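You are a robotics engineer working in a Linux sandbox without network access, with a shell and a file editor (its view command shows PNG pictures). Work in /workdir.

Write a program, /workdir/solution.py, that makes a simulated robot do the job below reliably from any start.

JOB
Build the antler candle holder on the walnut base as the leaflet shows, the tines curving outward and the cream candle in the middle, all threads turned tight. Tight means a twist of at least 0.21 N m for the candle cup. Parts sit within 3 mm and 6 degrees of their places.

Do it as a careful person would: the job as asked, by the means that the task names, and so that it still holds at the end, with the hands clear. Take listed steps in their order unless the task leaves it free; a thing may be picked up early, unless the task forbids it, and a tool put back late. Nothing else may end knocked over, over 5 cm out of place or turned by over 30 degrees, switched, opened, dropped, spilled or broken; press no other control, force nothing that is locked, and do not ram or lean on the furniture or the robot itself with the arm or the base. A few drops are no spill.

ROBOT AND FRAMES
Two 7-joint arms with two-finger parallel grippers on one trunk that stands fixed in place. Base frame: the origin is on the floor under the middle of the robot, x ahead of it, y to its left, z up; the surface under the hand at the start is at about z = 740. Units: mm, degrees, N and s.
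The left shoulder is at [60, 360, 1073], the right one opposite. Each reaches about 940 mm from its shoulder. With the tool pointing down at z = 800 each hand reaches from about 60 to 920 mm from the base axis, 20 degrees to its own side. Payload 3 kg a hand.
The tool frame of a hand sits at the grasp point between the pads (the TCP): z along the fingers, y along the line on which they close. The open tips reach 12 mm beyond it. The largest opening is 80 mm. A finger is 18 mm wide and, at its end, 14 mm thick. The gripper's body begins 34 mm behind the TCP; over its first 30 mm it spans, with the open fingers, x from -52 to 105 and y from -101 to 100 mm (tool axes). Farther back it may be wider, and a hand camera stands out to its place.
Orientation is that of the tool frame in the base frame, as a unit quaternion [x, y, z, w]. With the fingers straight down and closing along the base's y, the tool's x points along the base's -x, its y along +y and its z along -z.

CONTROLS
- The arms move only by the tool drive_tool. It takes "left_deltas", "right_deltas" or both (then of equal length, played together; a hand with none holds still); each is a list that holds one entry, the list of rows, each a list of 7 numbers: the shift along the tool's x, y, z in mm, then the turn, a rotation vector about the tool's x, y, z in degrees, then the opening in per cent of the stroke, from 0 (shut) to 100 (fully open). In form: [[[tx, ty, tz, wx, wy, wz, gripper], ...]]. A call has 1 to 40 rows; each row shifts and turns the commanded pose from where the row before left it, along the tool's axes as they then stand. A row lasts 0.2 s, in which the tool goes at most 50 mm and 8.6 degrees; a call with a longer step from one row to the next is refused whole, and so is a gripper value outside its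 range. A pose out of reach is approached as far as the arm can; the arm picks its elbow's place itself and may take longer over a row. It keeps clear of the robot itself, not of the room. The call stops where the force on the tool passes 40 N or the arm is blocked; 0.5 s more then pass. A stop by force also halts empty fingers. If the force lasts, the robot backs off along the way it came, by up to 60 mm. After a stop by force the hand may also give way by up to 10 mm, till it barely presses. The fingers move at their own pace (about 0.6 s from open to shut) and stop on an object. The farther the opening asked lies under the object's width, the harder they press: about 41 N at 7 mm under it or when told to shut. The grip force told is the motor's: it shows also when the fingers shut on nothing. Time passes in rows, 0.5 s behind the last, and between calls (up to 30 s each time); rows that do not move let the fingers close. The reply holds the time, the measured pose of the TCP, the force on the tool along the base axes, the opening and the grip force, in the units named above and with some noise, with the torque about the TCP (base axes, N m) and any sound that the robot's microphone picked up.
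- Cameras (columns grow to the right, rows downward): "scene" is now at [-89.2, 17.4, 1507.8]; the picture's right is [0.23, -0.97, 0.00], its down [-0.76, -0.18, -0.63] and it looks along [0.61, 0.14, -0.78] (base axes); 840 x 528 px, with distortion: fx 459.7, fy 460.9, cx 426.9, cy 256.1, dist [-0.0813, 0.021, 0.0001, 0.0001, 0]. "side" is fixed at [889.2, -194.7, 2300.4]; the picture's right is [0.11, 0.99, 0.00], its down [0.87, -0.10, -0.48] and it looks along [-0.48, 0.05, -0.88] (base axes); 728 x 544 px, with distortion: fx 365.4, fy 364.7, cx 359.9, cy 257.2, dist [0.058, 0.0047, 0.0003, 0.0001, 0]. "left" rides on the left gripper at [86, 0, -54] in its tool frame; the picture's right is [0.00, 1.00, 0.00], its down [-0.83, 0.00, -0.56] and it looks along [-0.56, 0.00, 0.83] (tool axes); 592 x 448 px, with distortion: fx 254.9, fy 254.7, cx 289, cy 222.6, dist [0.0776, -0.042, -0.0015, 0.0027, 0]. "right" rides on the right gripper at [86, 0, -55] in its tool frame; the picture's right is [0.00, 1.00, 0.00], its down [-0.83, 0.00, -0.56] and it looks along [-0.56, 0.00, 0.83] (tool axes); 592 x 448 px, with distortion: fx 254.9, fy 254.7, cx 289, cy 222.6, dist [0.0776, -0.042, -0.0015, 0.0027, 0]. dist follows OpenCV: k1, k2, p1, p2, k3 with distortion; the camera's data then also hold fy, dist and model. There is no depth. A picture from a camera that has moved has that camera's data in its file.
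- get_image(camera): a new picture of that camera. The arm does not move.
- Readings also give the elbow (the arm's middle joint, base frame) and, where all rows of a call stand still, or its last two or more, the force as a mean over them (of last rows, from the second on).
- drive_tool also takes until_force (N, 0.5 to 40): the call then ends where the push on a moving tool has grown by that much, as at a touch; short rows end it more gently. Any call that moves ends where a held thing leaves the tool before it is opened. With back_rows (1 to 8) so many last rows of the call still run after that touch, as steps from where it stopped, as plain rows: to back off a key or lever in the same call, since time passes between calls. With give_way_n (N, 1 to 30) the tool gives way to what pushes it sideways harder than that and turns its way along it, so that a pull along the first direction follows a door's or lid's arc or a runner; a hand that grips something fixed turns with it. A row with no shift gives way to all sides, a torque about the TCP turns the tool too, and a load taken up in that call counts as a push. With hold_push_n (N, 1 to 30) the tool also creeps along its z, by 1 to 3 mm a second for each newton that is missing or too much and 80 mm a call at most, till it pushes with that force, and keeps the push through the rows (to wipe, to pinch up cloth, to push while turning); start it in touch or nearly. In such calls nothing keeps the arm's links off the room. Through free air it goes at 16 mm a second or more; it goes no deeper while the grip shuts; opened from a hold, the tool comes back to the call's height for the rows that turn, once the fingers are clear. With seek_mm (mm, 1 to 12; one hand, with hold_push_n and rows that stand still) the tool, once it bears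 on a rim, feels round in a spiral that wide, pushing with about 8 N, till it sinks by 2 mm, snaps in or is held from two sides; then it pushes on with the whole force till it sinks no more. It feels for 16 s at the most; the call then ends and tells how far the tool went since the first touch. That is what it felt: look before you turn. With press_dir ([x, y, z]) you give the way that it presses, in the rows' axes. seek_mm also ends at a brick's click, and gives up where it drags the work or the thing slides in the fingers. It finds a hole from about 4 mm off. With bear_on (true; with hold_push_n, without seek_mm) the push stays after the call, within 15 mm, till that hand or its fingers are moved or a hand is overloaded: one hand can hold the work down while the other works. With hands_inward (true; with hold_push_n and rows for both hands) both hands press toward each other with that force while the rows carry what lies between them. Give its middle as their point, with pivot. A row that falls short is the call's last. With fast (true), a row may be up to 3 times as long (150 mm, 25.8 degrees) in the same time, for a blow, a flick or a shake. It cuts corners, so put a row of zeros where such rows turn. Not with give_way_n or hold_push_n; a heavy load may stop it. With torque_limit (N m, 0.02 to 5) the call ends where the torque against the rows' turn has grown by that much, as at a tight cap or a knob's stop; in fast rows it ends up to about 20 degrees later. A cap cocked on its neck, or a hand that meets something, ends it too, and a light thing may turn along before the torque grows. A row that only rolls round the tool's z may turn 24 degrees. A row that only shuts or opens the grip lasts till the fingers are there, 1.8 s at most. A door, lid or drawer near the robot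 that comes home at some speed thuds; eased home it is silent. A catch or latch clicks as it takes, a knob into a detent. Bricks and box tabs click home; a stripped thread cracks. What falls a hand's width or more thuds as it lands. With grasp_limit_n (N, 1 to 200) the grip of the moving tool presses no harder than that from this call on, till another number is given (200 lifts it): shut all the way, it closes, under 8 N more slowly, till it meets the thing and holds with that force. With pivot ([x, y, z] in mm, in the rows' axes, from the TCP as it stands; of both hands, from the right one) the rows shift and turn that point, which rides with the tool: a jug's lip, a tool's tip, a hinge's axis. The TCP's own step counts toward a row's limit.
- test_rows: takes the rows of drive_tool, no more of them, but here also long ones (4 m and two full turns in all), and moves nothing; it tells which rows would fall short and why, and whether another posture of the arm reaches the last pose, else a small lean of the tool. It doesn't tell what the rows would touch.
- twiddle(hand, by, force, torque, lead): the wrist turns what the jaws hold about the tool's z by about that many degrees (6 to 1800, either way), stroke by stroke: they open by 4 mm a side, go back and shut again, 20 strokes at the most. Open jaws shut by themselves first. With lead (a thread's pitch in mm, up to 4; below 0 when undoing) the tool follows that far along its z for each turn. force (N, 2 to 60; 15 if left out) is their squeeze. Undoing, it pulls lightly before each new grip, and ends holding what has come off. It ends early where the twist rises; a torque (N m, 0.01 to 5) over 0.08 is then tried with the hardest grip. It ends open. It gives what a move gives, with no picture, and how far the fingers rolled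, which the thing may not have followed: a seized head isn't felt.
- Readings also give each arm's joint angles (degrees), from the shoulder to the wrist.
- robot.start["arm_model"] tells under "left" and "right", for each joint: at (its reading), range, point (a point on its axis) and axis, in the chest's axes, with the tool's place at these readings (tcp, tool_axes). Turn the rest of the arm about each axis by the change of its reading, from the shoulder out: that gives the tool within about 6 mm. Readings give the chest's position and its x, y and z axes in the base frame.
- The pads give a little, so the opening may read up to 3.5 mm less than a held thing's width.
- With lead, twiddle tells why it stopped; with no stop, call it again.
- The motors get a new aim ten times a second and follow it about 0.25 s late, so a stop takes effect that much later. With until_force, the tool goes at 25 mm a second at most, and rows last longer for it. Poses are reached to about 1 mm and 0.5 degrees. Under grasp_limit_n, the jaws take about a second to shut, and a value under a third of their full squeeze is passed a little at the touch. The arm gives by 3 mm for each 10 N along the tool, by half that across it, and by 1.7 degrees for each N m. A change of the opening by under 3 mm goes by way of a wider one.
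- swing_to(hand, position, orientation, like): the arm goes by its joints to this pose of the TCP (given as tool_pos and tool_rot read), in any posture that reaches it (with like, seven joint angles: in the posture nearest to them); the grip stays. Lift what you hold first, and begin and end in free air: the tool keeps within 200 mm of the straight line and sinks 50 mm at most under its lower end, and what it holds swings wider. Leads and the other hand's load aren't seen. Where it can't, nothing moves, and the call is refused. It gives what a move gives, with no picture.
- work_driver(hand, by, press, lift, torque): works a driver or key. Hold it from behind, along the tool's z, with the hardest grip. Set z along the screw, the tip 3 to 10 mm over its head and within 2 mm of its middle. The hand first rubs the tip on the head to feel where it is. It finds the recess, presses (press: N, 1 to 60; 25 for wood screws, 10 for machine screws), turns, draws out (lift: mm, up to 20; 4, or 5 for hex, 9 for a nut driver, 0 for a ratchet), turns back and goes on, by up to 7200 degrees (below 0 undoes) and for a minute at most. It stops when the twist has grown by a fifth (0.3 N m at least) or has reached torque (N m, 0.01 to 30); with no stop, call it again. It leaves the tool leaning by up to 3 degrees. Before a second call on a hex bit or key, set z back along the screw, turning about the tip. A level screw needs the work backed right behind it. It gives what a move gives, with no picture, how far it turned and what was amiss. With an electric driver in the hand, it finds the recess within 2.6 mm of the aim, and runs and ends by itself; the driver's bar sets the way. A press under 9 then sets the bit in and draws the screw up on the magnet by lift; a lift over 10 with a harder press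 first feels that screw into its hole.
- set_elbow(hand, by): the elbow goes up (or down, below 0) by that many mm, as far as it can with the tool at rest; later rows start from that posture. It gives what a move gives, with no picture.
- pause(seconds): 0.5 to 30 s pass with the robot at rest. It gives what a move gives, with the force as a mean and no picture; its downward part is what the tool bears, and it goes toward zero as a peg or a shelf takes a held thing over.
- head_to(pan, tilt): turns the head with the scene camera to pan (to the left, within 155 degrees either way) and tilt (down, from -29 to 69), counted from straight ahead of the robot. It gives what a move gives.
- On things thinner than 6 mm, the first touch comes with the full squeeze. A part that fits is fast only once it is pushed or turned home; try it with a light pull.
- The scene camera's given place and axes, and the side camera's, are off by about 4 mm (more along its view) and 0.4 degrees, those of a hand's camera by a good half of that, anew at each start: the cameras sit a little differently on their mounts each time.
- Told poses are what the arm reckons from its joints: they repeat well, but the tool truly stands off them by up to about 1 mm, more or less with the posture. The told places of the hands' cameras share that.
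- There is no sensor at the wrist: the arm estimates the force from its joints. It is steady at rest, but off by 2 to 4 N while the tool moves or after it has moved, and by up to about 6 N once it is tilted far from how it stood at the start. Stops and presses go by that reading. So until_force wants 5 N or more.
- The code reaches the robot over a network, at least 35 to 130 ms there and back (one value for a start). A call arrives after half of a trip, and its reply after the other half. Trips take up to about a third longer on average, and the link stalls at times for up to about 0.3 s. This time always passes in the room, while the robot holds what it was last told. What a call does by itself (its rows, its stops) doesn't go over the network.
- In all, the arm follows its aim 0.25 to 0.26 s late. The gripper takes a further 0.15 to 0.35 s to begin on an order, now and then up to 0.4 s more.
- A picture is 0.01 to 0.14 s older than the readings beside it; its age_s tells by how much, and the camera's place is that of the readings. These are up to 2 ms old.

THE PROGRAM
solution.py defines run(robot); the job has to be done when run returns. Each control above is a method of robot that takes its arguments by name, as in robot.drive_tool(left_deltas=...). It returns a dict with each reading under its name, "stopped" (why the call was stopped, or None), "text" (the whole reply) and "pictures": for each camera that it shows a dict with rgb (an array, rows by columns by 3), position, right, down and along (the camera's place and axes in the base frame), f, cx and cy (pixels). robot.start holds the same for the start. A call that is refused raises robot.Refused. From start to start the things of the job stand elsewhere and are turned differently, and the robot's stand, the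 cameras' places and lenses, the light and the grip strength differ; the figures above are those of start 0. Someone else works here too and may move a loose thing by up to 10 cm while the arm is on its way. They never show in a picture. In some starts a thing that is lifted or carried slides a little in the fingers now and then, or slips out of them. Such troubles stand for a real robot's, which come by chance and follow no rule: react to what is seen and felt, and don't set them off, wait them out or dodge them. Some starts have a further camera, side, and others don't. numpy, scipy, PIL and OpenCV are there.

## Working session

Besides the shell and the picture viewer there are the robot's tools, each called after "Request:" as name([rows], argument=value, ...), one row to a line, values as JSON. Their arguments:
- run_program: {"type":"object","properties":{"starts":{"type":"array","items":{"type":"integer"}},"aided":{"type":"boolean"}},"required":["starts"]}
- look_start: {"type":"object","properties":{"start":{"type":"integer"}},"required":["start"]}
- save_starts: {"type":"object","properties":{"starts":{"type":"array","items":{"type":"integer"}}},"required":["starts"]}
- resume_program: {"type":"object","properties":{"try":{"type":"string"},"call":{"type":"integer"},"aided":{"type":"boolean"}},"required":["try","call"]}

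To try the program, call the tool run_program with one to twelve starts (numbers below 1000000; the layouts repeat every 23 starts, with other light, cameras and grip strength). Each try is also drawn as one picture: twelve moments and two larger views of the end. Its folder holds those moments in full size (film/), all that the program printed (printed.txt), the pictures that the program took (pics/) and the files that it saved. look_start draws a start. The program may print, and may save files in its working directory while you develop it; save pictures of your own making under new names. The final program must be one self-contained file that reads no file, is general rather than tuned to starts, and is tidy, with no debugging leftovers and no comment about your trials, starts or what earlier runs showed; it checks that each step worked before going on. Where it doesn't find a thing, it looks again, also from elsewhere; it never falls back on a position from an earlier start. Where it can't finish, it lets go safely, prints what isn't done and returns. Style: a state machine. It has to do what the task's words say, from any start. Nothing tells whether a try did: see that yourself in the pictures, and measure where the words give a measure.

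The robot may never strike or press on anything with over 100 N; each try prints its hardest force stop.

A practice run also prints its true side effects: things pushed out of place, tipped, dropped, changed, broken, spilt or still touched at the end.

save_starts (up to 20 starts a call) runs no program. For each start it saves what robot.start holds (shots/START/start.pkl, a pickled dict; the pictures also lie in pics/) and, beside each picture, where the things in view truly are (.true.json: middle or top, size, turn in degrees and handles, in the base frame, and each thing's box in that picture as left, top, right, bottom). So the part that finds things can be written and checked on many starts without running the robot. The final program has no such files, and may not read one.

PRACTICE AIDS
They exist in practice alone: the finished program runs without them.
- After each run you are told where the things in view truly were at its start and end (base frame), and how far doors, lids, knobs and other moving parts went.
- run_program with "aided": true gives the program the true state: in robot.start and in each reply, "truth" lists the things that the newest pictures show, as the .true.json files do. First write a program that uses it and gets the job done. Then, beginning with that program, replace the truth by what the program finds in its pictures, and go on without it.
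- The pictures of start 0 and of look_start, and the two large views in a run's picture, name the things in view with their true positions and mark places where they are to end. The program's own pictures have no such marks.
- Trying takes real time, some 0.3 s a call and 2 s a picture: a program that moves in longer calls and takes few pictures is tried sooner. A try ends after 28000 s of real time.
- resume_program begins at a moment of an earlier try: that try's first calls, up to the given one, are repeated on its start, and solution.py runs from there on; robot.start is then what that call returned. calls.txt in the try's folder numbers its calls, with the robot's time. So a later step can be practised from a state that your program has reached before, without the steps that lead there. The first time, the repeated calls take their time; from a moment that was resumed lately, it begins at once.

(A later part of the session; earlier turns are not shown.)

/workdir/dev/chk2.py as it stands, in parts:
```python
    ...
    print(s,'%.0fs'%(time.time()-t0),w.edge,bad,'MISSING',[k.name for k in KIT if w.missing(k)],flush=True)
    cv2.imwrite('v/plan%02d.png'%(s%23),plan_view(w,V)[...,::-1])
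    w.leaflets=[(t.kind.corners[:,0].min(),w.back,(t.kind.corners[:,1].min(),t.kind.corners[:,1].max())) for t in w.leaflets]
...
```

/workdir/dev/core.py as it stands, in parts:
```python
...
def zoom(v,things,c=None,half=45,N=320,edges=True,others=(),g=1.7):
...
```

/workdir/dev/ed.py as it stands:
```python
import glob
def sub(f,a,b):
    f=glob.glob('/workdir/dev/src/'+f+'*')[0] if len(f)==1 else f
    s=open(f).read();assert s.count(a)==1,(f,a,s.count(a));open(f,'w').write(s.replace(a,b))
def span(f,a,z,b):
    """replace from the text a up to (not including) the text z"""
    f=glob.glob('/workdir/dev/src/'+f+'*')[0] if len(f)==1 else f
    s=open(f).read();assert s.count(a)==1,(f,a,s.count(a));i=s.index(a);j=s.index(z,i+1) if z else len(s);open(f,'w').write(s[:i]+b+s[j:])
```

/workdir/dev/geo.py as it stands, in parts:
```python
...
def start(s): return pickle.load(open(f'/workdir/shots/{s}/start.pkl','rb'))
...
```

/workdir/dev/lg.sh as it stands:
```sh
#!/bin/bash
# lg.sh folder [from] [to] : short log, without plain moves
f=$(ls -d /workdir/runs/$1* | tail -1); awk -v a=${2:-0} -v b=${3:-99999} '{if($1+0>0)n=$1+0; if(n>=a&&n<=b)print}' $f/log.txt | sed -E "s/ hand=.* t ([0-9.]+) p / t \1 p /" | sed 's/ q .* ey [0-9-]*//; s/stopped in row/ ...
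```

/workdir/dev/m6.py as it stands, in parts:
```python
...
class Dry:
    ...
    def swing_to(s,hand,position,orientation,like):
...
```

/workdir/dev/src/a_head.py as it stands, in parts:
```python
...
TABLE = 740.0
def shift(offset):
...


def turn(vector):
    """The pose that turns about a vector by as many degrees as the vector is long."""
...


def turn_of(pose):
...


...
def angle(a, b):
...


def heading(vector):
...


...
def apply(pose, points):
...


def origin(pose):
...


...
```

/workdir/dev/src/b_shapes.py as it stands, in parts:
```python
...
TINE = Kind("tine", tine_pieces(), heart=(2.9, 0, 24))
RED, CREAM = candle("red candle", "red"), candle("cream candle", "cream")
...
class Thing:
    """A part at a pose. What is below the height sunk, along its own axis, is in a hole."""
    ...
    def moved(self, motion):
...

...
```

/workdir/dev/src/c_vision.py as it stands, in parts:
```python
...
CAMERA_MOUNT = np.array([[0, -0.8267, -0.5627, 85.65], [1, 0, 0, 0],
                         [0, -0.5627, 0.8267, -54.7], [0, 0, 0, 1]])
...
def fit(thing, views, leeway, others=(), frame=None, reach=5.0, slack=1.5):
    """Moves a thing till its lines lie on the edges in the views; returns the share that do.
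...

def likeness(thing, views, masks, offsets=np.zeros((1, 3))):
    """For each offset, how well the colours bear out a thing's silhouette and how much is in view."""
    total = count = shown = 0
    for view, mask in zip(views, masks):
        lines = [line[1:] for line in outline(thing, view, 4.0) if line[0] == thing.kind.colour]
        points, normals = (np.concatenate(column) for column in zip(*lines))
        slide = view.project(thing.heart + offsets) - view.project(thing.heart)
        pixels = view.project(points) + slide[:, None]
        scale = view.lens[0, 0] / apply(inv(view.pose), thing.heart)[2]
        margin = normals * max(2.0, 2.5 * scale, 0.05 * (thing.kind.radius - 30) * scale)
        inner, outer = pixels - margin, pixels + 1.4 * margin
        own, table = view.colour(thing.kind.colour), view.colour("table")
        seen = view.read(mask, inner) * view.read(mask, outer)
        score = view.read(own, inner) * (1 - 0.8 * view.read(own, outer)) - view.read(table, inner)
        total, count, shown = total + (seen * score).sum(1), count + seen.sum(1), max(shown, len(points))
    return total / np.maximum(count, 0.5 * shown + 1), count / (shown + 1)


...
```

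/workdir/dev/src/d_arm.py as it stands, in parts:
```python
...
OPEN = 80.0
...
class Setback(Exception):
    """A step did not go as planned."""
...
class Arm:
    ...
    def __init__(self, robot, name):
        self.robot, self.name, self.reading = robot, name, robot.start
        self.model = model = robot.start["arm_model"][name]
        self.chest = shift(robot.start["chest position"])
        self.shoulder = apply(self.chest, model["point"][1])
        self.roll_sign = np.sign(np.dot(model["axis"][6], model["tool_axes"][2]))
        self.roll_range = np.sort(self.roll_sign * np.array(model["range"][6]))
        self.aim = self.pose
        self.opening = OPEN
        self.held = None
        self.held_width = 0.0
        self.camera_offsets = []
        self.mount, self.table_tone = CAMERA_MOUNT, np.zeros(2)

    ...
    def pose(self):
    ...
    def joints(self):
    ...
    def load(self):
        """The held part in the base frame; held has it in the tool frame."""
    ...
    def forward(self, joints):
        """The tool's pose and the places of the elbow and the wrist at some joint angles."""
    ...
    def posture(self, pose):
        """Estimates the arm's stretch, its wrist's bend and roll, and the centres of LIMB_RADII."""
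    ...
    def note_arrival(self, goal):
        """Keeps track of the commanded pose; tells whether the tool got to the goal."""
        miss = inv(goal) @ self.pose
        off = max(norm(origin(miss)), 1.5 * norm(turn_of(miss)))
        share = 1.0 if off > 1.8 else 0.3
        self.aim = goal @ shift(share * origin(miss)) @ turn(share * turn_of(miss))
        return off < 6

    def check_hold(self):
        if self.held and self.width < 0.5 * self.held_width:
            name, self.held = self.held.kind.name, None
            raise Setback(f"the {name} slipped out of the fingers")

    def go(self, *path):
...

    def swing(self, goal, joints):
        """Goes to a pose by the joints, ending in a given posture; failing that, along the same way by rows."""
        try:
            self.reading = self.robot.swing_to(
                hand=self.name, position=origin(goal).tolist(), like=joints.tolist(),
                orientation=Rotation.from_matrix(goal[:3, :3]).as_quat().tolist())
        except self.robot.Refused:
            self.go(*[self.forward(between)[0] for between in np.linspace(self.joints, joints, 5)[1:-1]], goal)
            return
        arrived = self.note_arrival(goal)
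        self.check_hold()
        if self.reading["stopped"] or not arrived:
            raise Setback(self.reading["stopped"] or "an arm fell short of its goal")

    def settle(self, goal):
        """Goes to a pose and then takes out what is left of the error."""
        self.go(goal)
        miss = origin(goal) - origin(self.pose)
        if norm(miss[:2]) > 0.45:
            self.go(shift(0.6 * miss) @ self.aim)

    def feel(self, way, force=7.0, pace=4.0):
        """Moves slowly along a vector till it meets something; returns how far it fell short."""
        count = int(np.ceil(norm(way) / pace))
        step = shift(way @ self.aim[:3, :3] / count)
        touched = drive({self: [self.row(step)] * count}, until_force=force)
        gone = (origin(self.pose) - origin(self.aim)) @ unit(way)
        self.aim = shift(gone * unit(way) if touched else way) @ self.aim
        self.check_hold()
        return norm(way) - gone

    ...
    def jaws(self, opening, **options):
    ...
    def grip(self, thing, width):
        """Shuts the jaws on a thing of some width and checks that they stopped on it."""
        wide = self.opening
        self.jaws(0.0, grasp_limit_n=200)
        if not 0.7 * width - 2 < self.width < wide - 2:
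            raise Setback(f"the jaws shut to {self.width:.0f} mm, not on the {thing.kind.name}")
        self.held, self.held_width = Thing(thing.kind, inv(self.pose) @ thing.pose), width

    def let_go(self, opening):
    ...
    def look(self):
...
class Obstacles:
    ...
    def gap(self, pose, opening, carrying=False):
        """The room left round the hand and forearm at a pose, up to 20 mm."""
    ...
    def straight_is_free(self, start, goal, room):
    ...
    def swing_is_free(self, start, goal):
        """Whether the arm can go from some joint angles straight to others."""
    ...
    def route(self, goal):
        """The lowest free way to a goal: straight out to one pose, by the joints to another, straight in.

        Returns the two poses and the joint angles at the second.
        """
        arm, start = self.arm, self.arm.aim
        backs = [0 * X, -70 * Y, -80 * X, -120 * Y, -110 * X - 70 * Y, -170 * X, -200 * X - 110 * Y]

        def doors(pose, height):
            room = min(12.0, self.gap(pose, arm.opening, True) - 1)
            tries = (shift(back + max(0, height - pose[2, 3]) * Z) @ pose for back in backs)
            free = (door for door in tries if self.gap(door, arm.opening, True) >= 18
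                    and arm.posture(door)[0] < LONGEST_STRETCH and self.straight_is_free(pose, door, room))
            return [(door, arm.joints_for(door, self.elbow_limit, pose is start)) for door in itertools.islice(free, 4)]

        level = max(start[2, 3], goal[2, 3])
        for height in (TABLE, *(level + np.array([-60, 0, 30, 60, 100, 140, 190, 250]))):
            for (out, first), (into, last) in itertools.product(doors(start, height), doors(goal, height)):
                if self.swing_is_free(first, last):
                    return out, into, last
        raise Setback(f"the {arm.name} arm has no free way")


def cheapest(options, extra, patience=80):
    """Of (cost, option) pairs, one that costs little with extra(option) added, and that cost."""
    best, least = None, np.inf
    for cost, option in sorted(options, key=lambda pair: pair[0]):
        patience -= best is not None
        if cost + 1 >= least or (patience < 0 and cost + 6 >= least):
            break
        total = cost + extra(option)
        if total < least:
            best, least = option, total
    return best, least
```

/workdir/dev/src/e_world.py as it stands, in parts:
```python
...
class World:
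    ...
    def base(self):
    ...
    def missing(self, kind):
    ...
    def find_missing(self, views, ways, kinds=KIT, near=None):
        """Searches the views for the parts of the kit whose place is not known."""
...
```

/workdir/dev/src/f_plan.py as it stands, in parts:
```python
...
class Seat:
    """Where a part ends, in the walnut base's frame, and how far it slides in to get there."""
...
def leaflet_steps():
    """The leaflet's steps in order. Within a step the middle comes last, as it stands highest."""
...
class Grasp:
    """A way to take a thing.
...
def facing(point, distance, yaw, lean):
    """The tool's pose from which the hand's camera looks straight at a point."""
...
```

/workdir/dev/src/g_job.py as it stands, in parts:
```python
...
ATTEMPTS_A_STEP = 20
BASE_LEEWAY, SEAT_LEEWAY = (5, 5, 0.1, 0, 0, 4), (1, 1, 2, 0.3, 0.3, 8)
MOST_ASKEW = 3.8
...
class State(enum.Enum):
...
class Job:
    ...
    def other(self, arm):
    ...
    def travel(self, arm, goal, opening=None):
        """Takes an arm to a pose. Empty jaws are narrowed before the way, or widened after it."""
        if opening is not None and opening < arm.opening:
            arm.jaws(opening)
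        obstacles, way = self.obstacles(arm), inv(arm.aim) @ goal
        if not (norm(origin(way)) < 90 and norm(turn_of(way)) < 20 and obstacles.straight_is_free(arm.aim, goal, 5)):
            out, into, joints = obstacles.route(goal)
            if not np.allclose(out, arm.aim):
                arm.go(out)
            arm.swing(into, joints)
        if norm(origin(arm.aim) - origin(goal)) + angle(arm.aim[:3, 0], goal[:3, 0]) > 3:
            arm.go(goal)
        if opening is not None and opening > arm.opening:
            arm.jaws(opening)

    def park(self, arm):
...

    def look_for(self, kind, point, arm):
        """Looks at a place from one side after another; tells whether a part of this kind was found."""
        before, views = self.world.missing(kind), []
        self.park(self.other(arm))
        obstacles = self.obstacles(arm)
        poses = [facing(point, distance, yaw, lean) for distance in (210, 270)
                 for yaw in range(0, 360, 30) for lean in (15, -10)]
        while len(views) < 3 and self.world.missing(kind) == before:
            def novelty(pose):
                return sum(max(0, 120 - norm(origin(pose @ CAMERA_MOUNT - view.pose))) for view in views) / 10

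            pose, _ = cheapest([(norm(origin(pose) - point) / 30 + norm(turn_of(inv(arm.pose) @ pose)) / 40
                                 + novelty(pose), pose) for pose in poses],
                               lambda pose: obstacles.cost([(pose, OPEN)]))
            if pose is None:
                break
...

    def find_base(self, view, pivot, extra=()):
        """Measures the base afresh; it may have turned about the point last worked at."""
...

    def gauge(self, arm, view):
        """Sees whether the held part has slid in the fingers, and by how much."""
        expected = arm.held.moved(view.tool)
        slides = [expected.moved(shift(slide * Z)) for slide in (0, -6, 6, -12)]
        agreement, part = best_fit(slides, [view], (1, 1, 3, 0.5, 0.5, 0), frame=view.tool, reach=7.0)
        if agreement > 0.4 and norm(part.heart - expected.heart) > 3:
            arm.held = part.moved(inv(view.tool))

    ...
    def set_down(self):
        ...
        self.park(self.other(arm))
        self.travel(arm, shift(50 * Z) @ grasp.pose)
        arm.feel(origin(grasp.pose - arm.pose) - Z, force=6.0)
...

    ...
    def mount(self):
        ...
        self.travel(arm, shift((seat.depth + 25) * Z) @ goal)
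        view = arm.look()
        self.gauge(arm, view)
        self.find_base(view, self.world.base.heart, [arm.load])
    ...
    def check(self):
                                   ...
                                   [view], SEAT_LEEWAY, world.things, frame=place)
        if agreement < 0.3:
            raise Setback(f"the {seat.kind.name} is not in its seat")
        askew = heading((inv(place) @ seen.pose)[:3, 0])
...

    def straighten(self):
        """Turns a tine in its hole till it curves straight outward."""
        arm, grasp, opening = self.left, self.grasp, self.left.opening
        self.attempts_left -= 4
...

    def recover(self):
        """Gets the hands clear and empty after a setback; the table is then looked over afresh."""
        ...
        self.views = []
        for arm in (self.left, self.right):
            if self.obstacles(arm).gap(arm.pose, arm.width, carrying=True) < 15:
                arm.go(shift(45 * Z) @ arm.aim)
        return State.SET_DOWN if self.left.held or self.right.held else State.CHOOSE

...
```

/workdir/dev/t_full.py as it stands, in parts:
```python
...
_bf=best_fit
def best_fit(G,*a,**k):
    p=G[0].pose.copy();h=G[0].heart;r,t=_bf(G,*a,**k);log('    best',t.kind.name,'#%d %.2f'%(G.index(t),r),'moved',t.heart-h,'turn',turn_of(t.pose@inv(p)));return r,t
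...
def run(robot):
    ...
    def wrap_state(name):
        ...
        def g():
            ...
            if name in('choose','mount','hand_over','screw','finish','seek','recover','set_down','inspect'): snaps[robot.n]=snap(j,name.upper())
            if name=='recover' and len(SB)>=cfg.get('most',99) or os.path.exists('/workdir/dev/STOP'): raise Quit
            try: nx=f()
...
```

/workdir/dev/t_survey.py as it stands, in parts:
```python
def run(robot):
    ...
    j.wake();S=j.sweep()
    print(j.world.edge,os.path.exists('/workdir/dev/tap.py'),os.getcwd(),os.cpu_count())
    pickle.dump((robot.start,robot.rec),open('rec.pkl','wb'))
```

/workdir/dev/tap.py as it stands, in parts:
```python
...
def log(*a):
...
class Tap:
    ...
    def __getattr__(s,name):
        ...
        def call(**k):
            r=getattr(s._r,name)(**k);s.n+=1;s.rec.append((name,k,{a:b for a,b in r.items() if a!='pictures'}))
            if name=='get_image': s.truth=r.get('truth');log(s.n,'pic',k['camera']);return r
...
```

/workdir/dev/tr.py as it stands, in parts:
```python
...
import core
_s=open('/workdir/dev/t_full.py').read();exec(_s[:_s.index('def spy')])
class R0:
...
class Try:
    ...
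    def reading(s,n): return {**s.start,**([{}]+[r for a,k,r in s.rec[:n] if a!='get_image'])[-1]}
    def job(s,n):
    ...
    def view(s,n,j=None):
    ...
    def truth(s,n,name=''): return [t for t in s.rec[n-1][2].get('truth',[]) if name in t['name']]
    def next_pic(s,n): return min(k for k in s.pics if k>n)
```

```bash
cd /workdir/dev; for f in n7 n9 n10 n11; do echo "--- $f"; cat $f.py; done; cat m4.py | head -20
```

```text
--- n7
from tr import *
exec(open('n4.py').read().split('ims=[]')[0])
C=(TINE.corners.min(0)+TINE.corners.max(0))/2
ims=[]
for s in sys.argv[1:]:
    T=Try(s);K=sorted(T.snaps)
    for n,nx in zip(K,K[1:]):
        S=T.snaps[n]
        if (S['state']=='MOUNT' and S['arms'][0][3][0]=='tine'):
            j=T.job(n);a=T.next_pic(n);j.left.reading=T.reading(a);w=j.world;ex=[j.left.load];h=origin(j.seats[0].pose)
            v=T.view(a,j);b=T.truth(a,'base')[0];o=''
            t=w.base.moved(np.eye(4));r=fit(t,[v],BASE_LEEWAY,w.besides(w.base)+ex,reach=10.);o+=' %.2f'%r+err(t.pose,b,h)[:16]
            t0=j.left.held.moved(v.tool);x=min(T.truth(a,'tine'),key=lambda x:norm(t0.heart-x['centre']));R=t0.pose[:3,:3]
            o+=' | true %s'%((x['centre']-apply(t0.pose,C))@R).round(1)
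            for L in((1,.5,1,.5,3,0),(.3,.3,.3,.3,1,0)):
                t=t0.moved(np.eye(4));r=fit(t,[v],L,frame=v.tool,reach=7.);o+=' %.2f c%s peg%s'%(r,((apply(t.pose,C)-apply(t0.pose,C))@R).round(1),((apply(t.pose,-18*Z)-apply(t0.pose,-18*Z))@R).round(1)[:2])
            print(n,int(np.sign(j.left.held.pose[0,0])),o)
            ims.append(zoom(v,[t],c=origin(t.pose),half=35,N=240))
cv2.imwrite('../v/a.png',np.vstack([np.hstack((ims+[0*ims[0]]*4)[i:i+5]) for i in range(0,len(ims),5)])[...,::-1])
--- n9
from tr import *
C=(TINE.corners.min(0)+TINE.corners.max(0))/2
ims=[]
for s in sys.argv[1:]:
  T=Try(s)
  for n0,S in T.snaps.items():
    if S['state']!='HAND_OVER':continue
    j=T.job(n0);a=T.next_pic(n0);b=T.next_pic(a);o=''
    right=j.right;right.reading=T.reading(a)
    for mode in(0,1):
        V=[]
        for n in([b,a] if b-a<4 else [a]):
            v=T.view(n,j);eye=origin(v.pose);P=[apply(right.pose, piece) for piece in hand_pieces(right.width)]
            if mode: P=[p for p in P[1:] if norm(p.mean(0)-eye)<norm(origin(right.pose)-eye)]
            v.open=v.open_past(P);V.append(v)
        slips = [shift(slide * X) for slide in (0, 7, -7)] + [turn(pivot * Y) for pivot in (10, -10)+(-25,-40,-55,-70,25)*mode]
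        G=[right.held.moved(right.pose @ slip) for slip in slips]
        r,t=best_fit(G,V,(3,3,3,.2,3,2),frame=right.pose,reach=8.,slack=.4)
        x=min(T.truth(a,'tine'),key=lambda x:norm(t.heart-x['centre']))
        o+='  #%d %.2f %s tilt %.1f'%(G.index(t),r,((x['centre']-apply(t.pose,C))@t.pose[:3,:3]).round(1),x['tilt']-angle(t.axis,Z))
    print(s[4:],n0,o)
--- n10
from tr import *
ims=[]
for s in sys.argv[1:]:
    T=Try(s);K=sorted(T.snaps)
    for n,nx in zip(K,K[1:]):
        if T.snaps[nx]['n']<T.snaps[n]['n'] and (T.snaps[n]['n']<8 or s==sys.argv[1]):
            j=T.job(nx);w=j.world;v=T.view(nx,j);t=w.built.pop().moved(w.base.pose);j.find_base(v,t.heart,[t]);t=Thing(t.kind,w.base.pose@T.snaps[nx]['w']['built'][-1][1],t.sunk);p=t.pose.copy()
            r=fit(t,[v],SEAT_LEEWAY,w.things,frame=t.pose);L=likeness(t,[v],[v.open_to(t.heart,w.things)])[0][0]
            print(t.kind.name,'%.2f %.2f'%(r,L),origin(inv(p)@t.pose).round(1),turn_of(inv(p)@t.pose).round(1),[(wrap(2*(x['yaw']-T.truth(nx,'base')[0]['yaw']))/2,x.get('tilt')) for x in T.truth(nx,'tine') if norm(x['centre']-t.heart)<20])
            ims.append(zoom(v,[t],half=55,N=240,others=w.things))
cv2.imwrite('../v/a.png',np.vstack([np.hstack((ims+[0*ims[0]]*4)[i:i+5]) for i in range(0,len(ims),5)])[...,::-1])
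--- n11
from tr import *
C=(TINE.corners.min(0)+TINE.corners.max(0))/2
ims=[];O=[]
for f in sorted(glob.glob('/workdir/runs/'+sys.argv[1])):
  T=Try(os.path.basename(f))
  for n0,S in T.snaps.items():
    if S['state']!='HAND_OVER':continue
    j=T.job(n0);a=T.next_pic(n0);b=T.next_pic(a);pk=max(k for k in T.pics if k<n0);r=j.right
    if T.rec[a-1][1]['camera']!='left':continue
    g=[i+1 for i in range(pk,n0) if 'grasp_limit_n' in T.rec[i][1]][0];r.reading=T.reading(g);c=apply(r.load.pose,C);x0=min(T.truth(pk,'tine'),key=lambda x:norm(c-x['centre']));d0=(x0['centre']-c)@r.pose[:3,:3];w0=r.width;z0=r.pose[2,3]
    r.reading=T.reading(a);t=r.load;c=apply(t.pose,C);x=min(T.truth(a,'tine'),key=lambda x:norm(c-x['centre']));d=(x['centre']-c)@r.pose[:3,:3]
    bad=norm(d)>6
    O.append((bad,d0[0],'%s%s:%d pick dx %.1f z %.1f w %.1f %.1f %.1f F%d d %s'%('**'*int(bad),f[-2:].strip('t'),n0,d0[0],z0,w0,T.reading(n0)['right_gripper_width'],r.width,r.reading['right_gripper_force'],d.round().astype(int))))
    if bad: ims.append(np.vstack([zoom(T.view(n,j),[t],half=70,N=300) for n in(a,b)]))
for b,_,o in sorted(O):print(o)
cv2.imwrite('../v/a.png',np.hstack(ims)[...,::-1])
from chk2 import *
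KN={k.name:k for k in KIT}
def loadw(s):
    w=World();w.__dict__.update(pickle.load(open('/workdir/v/world%02d.pkl'%s,'rb')));w.standing=[Thing(KN[n],p,u) for n,p,u in w.standing];w.leaflets=[leaflet(*l) for l in w.leaflets];return w
if __name__=='__main__':
  R={}
  for s in range(22):
    V=views_of(s);w=loadw(s)
    if s==17: w.standing.append(Thing(BASE,shift((597,196,740))@turn(6*Z)))
    if s==12: w.standing.append(Thing(CUP,shift((913,364,740))))
    if s==0: w.standing.append(Thing(RED,shift((923,380,740))))
    for t in w.standing:
        for v in best_views(t.heart,V,w.besides(t)):
            m=cv2.erode((v.open-v.open_past(t.pieces)),np.ones((9,9),np.uint8))&v.open_to(t.heart,w.besides(t))
            if m.sum()>8:
                q=np.percentile(v.tone[m>0],[15,50,85],axis=0);R.setdefault(t.kind.name,[]).append(q)
                if t is w.standing[-1] and s in(0,12,17): print(s,t.kind.name,q.T.ravel())
    if s in(0,12,17):
        t=w.standing[-1];near=best_views(t.heart,V,w.besides(t));print(fit(t,near,FLAT_LEEWAY,w.things),likeness(t,near,[v.open_to(t.heart,w.besides(t)) for v in near]))
    for v in V:
```

```bash
cd /workdir/dev; cat > p2.py <<'E'
from tr import *
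for s in sys.argv[1:]:
    T=Try(s);o=[]
    for n,S in sorted(T.snaps.items()):
        if S['state']=='MOUNT' and S['arms'][0][3]:
            try: a=T.next_pic(n)
            except ValueError: continue
            if any(n<k<a for k in T.snaps): o.append('%s:lost'%S['arms'][0][3][0]);continue
            j=T.job(n);j.left.reading=T.reading(a);t=j.left.load;C=(t.kind.corners.min(0)+t.kind.corners.max(0))/2
            X_=T.truth(a,t.kind.name.split()[-1])
            if not X_: continue
            x=min(X_,key=lambda x:norm(t.heart-x['centre']));d=x['centre']-apply(t.pose,C)
            if norm(d)<40:o.append('%s%s%s'%(t.kind.name[:2],d.round().astype(int),'t%d'%x['tilt'] if x.get('tilt',0)>2 else ''))
    print(s,*o)
E
python p2.py 013_start10 016_start10 017_start20 017_start22 017_start8; cat ../runs/016_start10/printed.txt ../runs/013_start10/printed.txt | cut -c1-140
```

```text
013_start10 cr[0 1 1] sl[ 0 -1  1] pa[-1  0  0] cu[0 0 0]
016_start10 cr[0 0 0] sl[0 1 0] sl[0 0 0] sl[0 1 0] pa[0 0 1] pa[-1  0  0] pa[0 0 0] cu[1 0 0] ti[-1  0 -4] ti[ 0  1 -2] ti[ 0  0 -1]
017_start20 ti[ 1  2 -1] ti[ 0  1 -2] ti[ 1  2 -1]t3 ti[1 2 0]
017_start22 ti[ 1 -2 -1]t3 ti[ 1  1 -2]t4 ti[ 0 -1 -1]t3 ti[-2 -1 -4]t7 ti[-3 -1 -2]t7
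017_start8 ti[ 1 -1 -2] ti[-1  0 -3]
call 366 HAND_OVER: the tine has shifted in the right hand
call 529 MOUNT: the base is not where it was
call 562 PICK: the tine is not where it was
call 586 PICK: the red candle slipped out of the fingers
call 628 SET_DOWN: the tine slipped out of the fingers
quit, left 5
real 2122
call 60 PICK: the sleeve slipped out of the fingers
call 266 SCREW: the cup does not come tight
quit, left 4
real 791
```

```bash
cd /workdir/dev; cat ../runs/017_start22/printed.txt; ./lg.sh 017_start22 205 330 | cut -c1-135 | head -70
```

```text
call 169 CHECK: the tine is not in its seat
call 231 MOUNT: the base is not where it was
call 324 MOUNT: the tine does not find its seat
call 360 PICK: the tine slipped out of the fingers
quit, left 2
real 1259
 chose tine [494.8 -22.7 748. ] right HAND_OVER lean 0 open 34
 locate tine 0.86 at [497.6 -21.7 748.1] moved [2.8 0.9 0. ] turn [-0. 0. -2.6]
212 r 9 until_for=9.0 t 446.7 p [511.2 -20.6 754.4] F [0 -1 2] w 34.2 0
213 r 1 grasp_lim=200 t 447.9 p [511.3 -20.8 754.5] F [0 0 1] w 16.8 21
== hand_over left 2 tine call 214 real 793
 best tine #0 0.50 moved [1.5 0.7 1.7] turn [-1.5 0.8 -0.9]
222 l 8 until_for=9.0 t 467.1 p [553.5 -4.4 893.6] F [0 -4 0] w 27.5 0
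223 l 1 grasp_lim=200 t 468.3 p [553.6 -4.2 893.6] F [0 -3 0] w 12.5 21
== mount left 2 tine call 225 real 827
 best tine #1 0.35 moved [-0.2 -0.4 -5.9] turn [-0.3 0. 0. ]
 fit base 0.33 at [613.1 213.9 778. ] moved [0.4 -0.3 -0. ] turn [0. -0. 0.]
 fit base 0.34 at [613.5 213.9 778. ] moved [0.8 -0.2 -0. ] turn [0. 0. -3.6]
 fit base 0.33 at [613. 213.7 778. ] moved [0.2 -0.4 -0. ] turn [0. 0. 3.9]
 fit base 0.20 at [614.2 214.8 778. ] moved [1.5 0.7 0. ] turn [0. 0. -2.9]
 fit base 0.28 at [612.2 212.7 778. ] moved [-0.5 -1.4 -0. ] turn [0. -0. 3.8]
 fit base 0.21 at [613.5 215. 778. ] moved [0.8 0.9 -0. ] turn [0. 0. -1.8]
 fit base 0.25 at [611.3 211.1 778. ] moved [-1.4 -3. -0. ] turn [0. -0. 2.3]
 fit base 0.18 at [612.8 213.6 778. ] moved [0.1 -0.5 0. ] turn [0. -0. -1.5]
 fit base 0.13 at [613.9 210.4 778. ] moved [1.2 -3.7 -0. ] turn [0. 0. 0.2]
!! Setback('the base is not where it was')
== recover left 2 tine call 231 real 851
== set_down left 2 tine call 231 real 851
234 l 13 until_for=6.0 t 501.6 p [370.6 138.2 782.8] F [0 -7 2] w 11.6 21
== survey left 2 tine call 239 real 886
 chose tine [363.5 123.9 748.7] right HAND_OVER lean 0 open 34
 locate tine 0.90 at [361.7 123.5 748.7] moved [-1.8 -0.5 0. ] turn [0. -0. 0.]
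263 r 9 until_for=9.0 t 564.8 p [355.3 112.1 753.9] F [-1 0 1] w 33.6 0
264 r 1 grasp_lim=200 t 566.1 p [355.3 111.9 753.5] F [-1 0 1] w 16.5 21
== hand_over left 2 tine call 265 real 977
 best tine #0 0.59 moved [0.7 1.4 1.8] turn [0.6 -0.7 0.4]
274 l 8 until_for=9.0 t 586.8 p [480. 64.9 965.4] F [2 -2 1] w 27.5 0
275 l 1 grasp_lim=200 t 588.0 p [480.1 65.1 965.3] F [2 -2 1] w 11.9 21
== mount left 2 tine call 277 real 1017
 best tine #0 0.78 moved [-0.9 -0.5 -2.6] turn [-0.3 -0. 0.1]
 fit base 0.87 at [614.2 213. 778.1] moved [1.5 -1.1 0.1] turn [-0. -0. -0.]
284 l 18 until_for=6.0 t 605.3 p [654. 240.5 846. ] F [-6 0 6] w 11.9 21 STOP 8 (left hand): force changed by as much as was asked
288 l 18 until_for=6.0 t 610.2 p [656.3 240.6 852.5] F [-4 -2 5] w 11.9 22 STOP 4 (left hand): force changed by as much as was asked
292 l 18 until_for=6.0 t 615.6 p [653. 240.3 849.8] F [-3 -2 3] w 11.9 21 STOP 5 (left hand): force changed by as much as was asked
296 l 18 until_for=6.0 t 620.5 p [654. 242.5 849.3] F [-3 -4 1] w 11.9 21 STOP 6 (left hand): force changed by as much as was asked
300 l 18 until_for=6.0 t 625.4 p [653.5 239.3 849.7] F [-3 -2 1] w 11.9 20 STOP 5 (left hand): force changed by as much as was asked
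304 l 18 until_for=6.0 t 631.0 p [657.3 240.8 846.5] F [-5 -4 3] w 11.9 21 STOP 8 (left hand): force changed by as much as was asked
308 l 18 until_for=6.0 t 637.1 p [651.2 240.9 847.1] F [-3 -4 0] w 11.9 22 STOP 7 (left hand): force changed by as much as was asked
312 l 18 until_for=6.0 t 642.6 p [656.7 242.4 852.2] F [-3 -3 2] w 11.9 21 STOP 4 (left hand): force changed by as much as was asked
315 l 18 until_for=6.0 t 647.4 p [656.2 238.5 847. ] F [-4 -2 2] w 11.9 21 STOP 8 (left hand): force changed by as much as was asked
319 l 18 until_for=6.0 t 653.6 p [652.8 242.4 846.4] F [-2 -1 3] w 11.9 21 STOP 8 (left hand): force changed by as much as was asked
323 l 18 until_for=6.0 t 659.0 p [652.1 239.4 847.9] F [-3 -4 2] w 11.9 21 STOP 6 (left hand): force changed by as much as was asked
!! Setback('the tine does not find its seat')
== recover left 2 tine call 324 real 1142
== set_down left 2 tine call 325 real 1143
329 l 13 until_for=6.0 t 674.7 p [381.7 120.6 780. ] F [-1 -3 2] w 11.6 21
```

```bash
cd /workdir/dev; cat > p3.py <<'E'
from tr import *
T=Try('017_start22');ims=[]
for n0 in(225,277):
    a=T.next_pic(n0);j=T.job(n0);j.left.reading=T.reading(a);v=T.view(a,j);t=j.left.held.moved(v.tool)
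    print(a,T.rec[a-1][2]['text'][:200],json.load(open(T.pics[a][:-4]+'.json')).get('age_s'),angle(t.axis,Z),[(x['centre'],x['yaw'],x['tilt']) for x in T.truth(a,'tine') if norm(t.heart-x['centre'])<30],T.truth(a,'base')[0]['yaw'])
    ims.append(np.hstack([zoom(v,[t,j.world.base],c=origin(t.pose),half=130,N=480,others=j.world.things+[t]),zoom(v,[t],c=origin(t.pose),half=40,N=480)]))
cv2.imwrite('../v/a.png',np.vstack(ims)[...,::-1])
E
python p3.py; grep -E '^(22[3-9]|23[01]|27[5-9]|28[0-3]) ' ../runs/017_start22/log.txt | cut -c1-160
```

```text
231 taken 0.047 0.17290692168881233 [([650.0, 242.0, 847.0], -91.0, 7)] -93.0
281 taken 0.027 0.20949161135430927 [([650.0, 242.0, 849.0], -91.0, 7)] -93.0
223 l dri 1 grasp_lim=200 t 468.3 p [553.6  -4.2 893.6] F [ 0 -3  0] Tz -0.07 w 12.5 21 q 24 23 6 121 81 40 -47 ey 270
224 r dri 1 t 469.6 p [559.9 -40.2 870. ] F [ 2 -1  3] Tz 0.08 w 39.7 0 q 20 24 7 123 76 38 -129 ey -283
225 r dri 5 t 471.2 p [559.7 -90.  919.4] F [2 1 3] Tz 0.11 w 39.7 0 q 16 15 4 128 70 44 -126 ey -309
226 r dri 5 t 473.2 p [479.6 -89.8 919.4] F [2 0 3] Tz 0.1 w 39.7 0 q 18 5 7 142 77 40 -130 ey -317
227 r swi 0 t 476.5 p [ 389.9 -520.  1019.7] F [ 0 -1  1] Tz 0.04 w 39.7 0 q -22 -29 -4 155 -2 53 -24 ey -335
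228 l dri 5 t 478.6 p [553.9 -74.9 893.6] F [ 1 -2  1] Tz -0.35 w 12.5 21 q 29 28 9 114 81 35 -42 ey 244
229 l swi 0 t 483.2 p [483.  242.1 873. ] F [-1 -3  0] Tz -0.28 w 11.9 21 q 12 5 3 145 2 36 -169 ey 332
230 l dri 7 t 485.3 p [652.7 242.4 872.9] F [-2 -1  0] Tz -0.07 w 11.6 21 q 9 27 2 110 0 48 -171 ey 323
231 pic left
275 l dri 1 grasp_lim=200 t 588.0 p [480.1  65.1 965.3] F [ 2 -2  1] Tz -0.17 w 11.9 21 q 37 -1 -4 140 33 33 -84 ey 318
276 r dri 1 t 589.3 p [480.  40. 930.] F [ 2 -1  2] Tz 0.18 w 40.3 0 q 35 14 0 131 100 46 -139 ey -270
277 r dri 5 t 591.0 p [480.4 -20.8 965.1] F [ 3 -1  2] Tz 0.11 w 40.3 0 q 31 5 -3 138 92 50 -136 ey -307
278 r swi 0 t 594.6 p [ 389.6 -520.3 1020.3] F [1 1 0] Tz -0.12 w 40.3 0 q -22 -29 -4 155 -2 53 -24 ey -335
279 l swi 0 t 598.1 p [483.4 242.4 873. ] F [-1 -6  0] Tz -0.36 w 11.9 21 q 12 14 2 130 5 62 8 ey 326
280 l dri 7 t 600.1 p [653.3 241.9 873.2] F [-3 -4  2] Tz -0.17 w 11.9 20 q 10 39 1 89 3 78 6 ey 315
281 pic left
282 l dri 4 t 602.0 p [653.9 240.3 853.3] F [-4 -2  4] Tz -0.21 w 11.9 21 q 10 41 1 89 3 76 6 ey 314
283 l dri 2 t 603.0 p [654.7 240.8 853.5] F [-4 -2  4] Tz -0.14 w 11.9 21 q 10 41 1 89 3 76 6 ey 314
```

View /workdir/v/a.png

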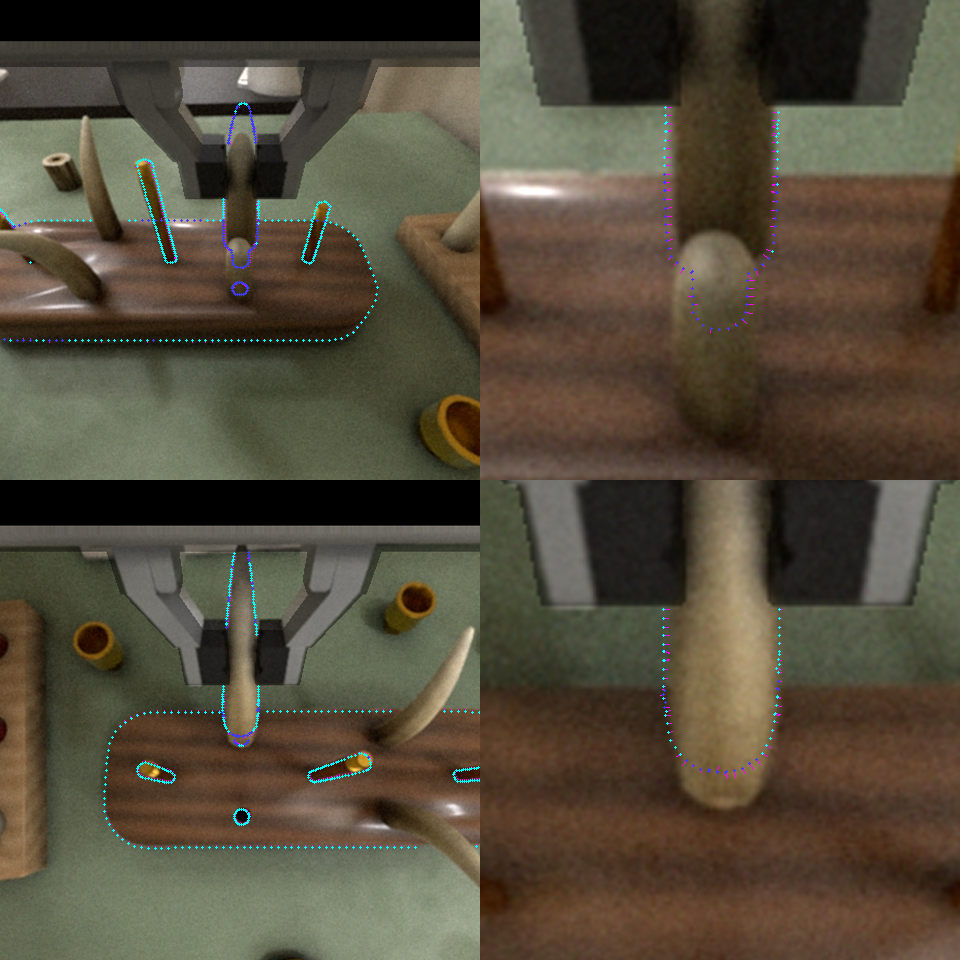

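```bash
cd /workdir/dev; cat > /tmp/e.py <<'E'
import sys;sys.path.insert(0,'/workdir/dev')
from ed import *
# swing in halves
span('d','    def swing(self, goal, joints):','    def settle(self','''    def swing(self, goal, joints, splits=2):
        """Goes to a pose by the joints, ending in a given posture. A way that is refused is halved."""
        try:
            self.reading = self.robot.swing_to(
                hand=self.name, position=origin(goal).tolist(), like=joints.tolist(),
                orientation=Rotation.from_matrix(goal[:3, :3]).as_quat().tolist())
        except self.robot.Refused:
            if not splits:
                return self.go(goal)
            halfway = (self.joints + joints) / 2
            self.swing(self.forward(halfway)[0], halfway, splits - 1)
            return self.swing(goal, joints, splits - 1)
        arrived = self.note_arrival(goal)
        self.check_hold()
        if self.reading["stopped"] or not arrived:
            raise Setback(self.reading["stopped"] or "an arm fell short of its goal")

''')
sub('d','''        self.aim = self.pose
        self.opening = OPEN
''','''        self.aim = self.pose
        self.way_out = None
        self.opening = OPEN
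''')
sub('d','''        self.aim = goal @ shift(share * origin(miss)) @ turn(share * turn_of(miss))
''','''        self.aim = goal @ shift(share * origin(miss)) @ turn(share * turn_of(miss))
        self.way_out = None
''')
sub('d','''        if self.held and self.width < 0.5 * self.held_width:
''','''        if self.held and self.width < 2.5:
''')
sub('d','''        count = int(np.ceil(norm(way) / pace))
        step = shift(way''','''        if self.way_out is None:
            self.way_out = origin(self.aim)
        count = int(np.ceil(norm(way) / pace))
        step = shift(way''')
sub('d','''        if not 0.7 * width - 2 < self.width < wide - 2:
            raise Setback(f"the jaws shut to {self.width:.0f} mm, not on the {thing.kind.name}")
''','''        if not 0.7 * width - 2 < self.width < wide - 2:
            self.jaws(wide)
            raise Setback(f"the jaws did not shut on the {thing.kind.name}")
''')
span('d','''        level = max(start[2, 3], goal[2, 3])''','''

def cheapest''','''        level, pairs = max(start[2, 3], goal[2, 3]), []
        for height in (TABLE, *(level + np.array([-60, 0, 30, 60, 100, 140, 190, 250]))):
            for (out, first), (into, last) in itertools.product(doors(start, height), doors(goal, height)):
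                if self.swing_is_free(first, last):
                    return out, into, last
                pairs.append((out, into))
        for out, into in pairs:
            if self.straight_is_free(out, into, 18):
                return out, into, None
        raise Setback(f"the {arm.name} arm has no free way")
''')
sub('d','''        Returns the two poses and the joint angles at the second.
''','''        Returns the two poses and the joint angles at the second, or None if only a straight way is free.
''')
sub('g','''            arm.swing(into, joints)
''','''            if joints is None:
                arm.go(into)
            else:
                arm.swing(into, joints)
''')
span('g','''        for arm in (self.left, self.right):
            if self.obstacles(arm).gap(''','''        return State.SET_DOWN if self.left.held''','''        for arm in sorted((self.left, self.right), key=lambda arm: arm.way_out is None):
            obstacles = self.obstacles(arm)
            if arm.way_out is not None:
                arm.go(shift(arm.way_out - origin(arm.aim)) @ arm.aim)
            elif obstacles.gap(arm.aim, arm.width, True) + 5 < obstacles.gap(shift(45 * Z) @ arm.aim, arm.width, True):
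                arm.go(shift(45 * Z) @ arm.aim)
''')
sub('g','shift(50 * Z) @ grasp.pose','shift((80 if kind is TINE else 50) * Z) @ grasp.pose')
span('c','def best_fit(','def likeness','''def best_fit(guesses, *arguments, doubt=0.0, **options):
    """Fits several guesses of a thing, the likeliest first; returns the best (agreement, thing).

    Any but the first has to agree better by doubt.
    """
    return max(((fit(thing, *arguments, **options) - 0.02 * rank - doubt * (rank > 0), thing)
                for rank, thing in enumerate(guesses)), key=lambda pair: pair[0])


''')
sub('g','''frame=view.tool, reach=7.0)
''','''frame=view.tool, reach=7.0, doubt=0.15)
''')
sub('g','''        expected = arm.held.moved(view.tool)
''','''        if abs(arm.width - arm.held_width) > 5:
            raise Setback(f"the {arm.held.kind.name} has turned in the fingers")
        expected = arm.held.moved(view.tool)
''')
sub('g','''        if agreement < 0.3:
            raise Setback(f"the {seat.kind.name} is not in its seat")''','''        if agreement < (0.15 if seat.kind is TINE else 0.3):
            raise Setback(f"the {seat.kind.name} is not in its seat")''')
sub('/workdir/dev/tap.py','''            r=getattr(s._r,name)(**k);s.n+=1;''','''            try: r=getattr(s._r,name)(**k)
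            except s.Refused as e: log('!! refused',name,str(e)[:300]);raise
            s.n+=1;''')
sub('/workdir/dev/t_full.py',"or os.path.exists('/workdir/dev/STOP')","or time.time()-t00>cfg.get('real',3600) or os.path.exists('/workdir/dev/STOP')")
E
python /tmp/e.py; cat > p4.py <<'E'
from tr import *
# CHECK scores of tines: seated one, and what an empty hole scores in the mount picture
for f in sorted(glob.glob('/workdir/runs/017*')):
    T=Try(os.path.basename(f));o=[]
    K=sorted(T.snaps)
    for n,nx in zip(K,K[1:]):
        if T.snaps[n]['state']=='MOUNT' and T.rec[nx-1][0]=='get_image' and nx-n>10:
            j=T.job(n);w=j.world;seat=Seat(TINE,leaflet_steps()[14-T.snaps[n]['n']].pose,18);v=T.view(nx,T.job(nx));part=Thing(TINE,seat.pose,0.)
            j.find_base(v,origin(w.base.pose@seat.pose),[part.moved(w.base.pose)]);R=[]
            for sp in [seat.pose]+[s.pose for s in leaflet_steps()[15-T.snaps[n]['n']:14]]:
                place=w.base.pose@sp;r,t=best_fit([Thing(TINE,place@turn(y*Z),0.) for y in(0,8,-8,16,-16,26,-26)],[v],SEAT_LEEWAY,w.things+[part.moved(w.base.pose)]*(sp is not seat.pose),frame=place);R.append(r)
            o.append('%.2f(%s)'%(R[0],' '.join('%.2f'%r for r in R[1:])))
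    print(f[-7:],*o)
E
python p4.py
```

```text
_start0 0.45(0.03 0.18 0.03) 0.91(0.02) 0.80()
start20
start21 0.86(0.04 0.08 0.09) 0.74(0.10 0.11)
start22 0.66(0.16 0.10 0.05) 0.88(0.07 0.13)
_start4 0.35(0.06 0.15 0.04)
_start7 0.53(0.07)
_start8
_start9 0.33(0.05 0.15 0.11)
```

```bash
cd /workdir/dev; cat > /tmp/e.py <<'E'
import sys;sys.path.insert(0,'/workdir/dev')
from ed import *
span('g','    def look_for(self, kind, point, arm):','    def find_base','''    def close_views(self, arm, point, count):
        """Yields views of a place, each from another side, with the arm going from one to the next."""
        self.park(self.other(arm))
        obstacles, eyes = self.obstacles(arm), []
        poses = [facing(point, distance, yaw, lean) for distance in (210, 270)
                 for yaw in range(0, 360, 30) for lean in (15, -10)]

        def cost(pose):
            sameness = sum(max(0, 120 - norm(origin(pose @ CAMERA_MOUNT) - eye)) for eye in eyes)
            return norm(origin(pose) - point) / 30 + norm(turn_of(inv(arm.pose) @ pose)) / 40 + sameness / 10

        for _ in range(count):
            pose, _ = cheapest([(cost(pose), pose) for pose in poses], lambda pose: obstacles.cost([(pose, OPEN)]))
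            if pose is None:
                return
            self.travel(arm, pose, OPEN)
            eyes.append(origin(pose @ CAMERA_MOUNT))
            yield arm.look()

    def look_for(self, kind, point, arm):
        """Looks at a place from close by; tells whether a part of this kind was found there."""
        before, views = self.world.missing(kind), []
        for view in self.close_views(arm, point, 3):
            views.append(view)
            self.world.find_missing(views, fallen_rests if len(views) < 3 else odd_rests, [kind], point)
            if self.world.missing(kind) < before:
                return True
        return False

''')
span('g','''        view = arm.look()
        part = Thing(seat.kind, seat.pose''','''    def straighten''','''        world.built.append(Thing(seat.kind, seat.pose, seat.depth if seat.kind in (RED, CREAM) else 0.0))
        try:
            agreement, seen = self.see_mounted(arm.look())
            if agreement < 0.5:
                for view in self.close_views(arm, seen.heart, 1):
                    agreement, seen = max((agreement, seen), self.see_mounted(view), key=lambda pair: pair[0])
        finally:
            part = world.built.pop()
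        if agreement < 0.3:
            raise Setback(f"the {seat.kind.name} is not in its seat")
        place = world.base.pose @ seat.pose
        askew = heading((inv(place) @ seen.pose)[:3, 0])
        if seat.kind is TINE and abs(askew) > MOST_ASKEW and self.attempts_left > 0:
            self.grasp = Grasp(Thing(TINE, place @ turn(askew * Z)), inv(place) @ last_hold, arm.held_width, 14)
            return State.STRAIGHTEN
        world.built.append(part)
        self.seats.pop(0)
        self.attempts_left = ATTEMPTS_A_STEP
        return State.CHOOSE

''')
sub('g','''    def gauge(self, arm, view):''','''    def see_mounted(self, view):
        """How well a view bears out the part that was mounted last, and how that part sits."""
        world, part = self.world, self.world.built[-1]
        self.find_base(view, origin(world.base.pose @ part.pose))
        place = world.base.pose @ part.pose
        others = [thing for thing in world.things if not np.allclose(thing.pose, place)]
        yaws = (0, 8, -8, 16, -16, 26, -26) if part.kind is TINE else [0]
        return best_fit([Thing(part.kind, place @ turn(yaw * Z), part.sunk) for yaw in yaws],
                        [view], SEAT_LEEWAY, others, frame=place)

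    def gauge(self, arm, view):''')
span('g','''        arm, grasp, opening = self.left, self.grasp, self.left.opening''','''    def recover''','''        arm, grasp = self.left, self.grasp
        self.attempts_left -= 4
        self.travel(arm, grasp.pose @ shift(-70 * Z), grasp.opening)
        arm.settle(grasp.pose @ shift(-45 * Z))
        arm.feel(origin(grasp.pose - arm.pose))
        arm.grip(grasp.thing, grasp.width)
        arm.go(self.world.base.pose @ self.seats[0].pose @ grasp.hold)
        arm.let_go(grasp.opening)
        return State.CHECK

''')
E
python /tmp/e.py; cd /workdir; (cd dev; python m6.py 0 1 2 3 4 5 6 7 8 9 10 > /tmp/a.txt 2>&1 & cd /workdir/dev; python m6.py 11 12 13 14 15 16 17 18 19 20 21 > /tmp/b.txt 2>&1 &) ; python - <<'E'
import cv2,numpy as np
L=[1,6,8,9,11,12,14,15,18,19,20,21]
I=[cv2.imread('v/plan%02d.png'%l) for l in L];print(I[0].shape)
I=[cv2.putText(cv2.resize(i,(520,330),interpolation=cv2.INTER_AREA),str(l),(5,25),0,.8,(0,255,255),2) for i,l in zip(I,L)]
cv2.imwrite('v/a.png',np.vstack([np.hstack(I[i:i+3]) for i in range(0,12,3)]))
E
```

```text
(384, 608, 3)
```

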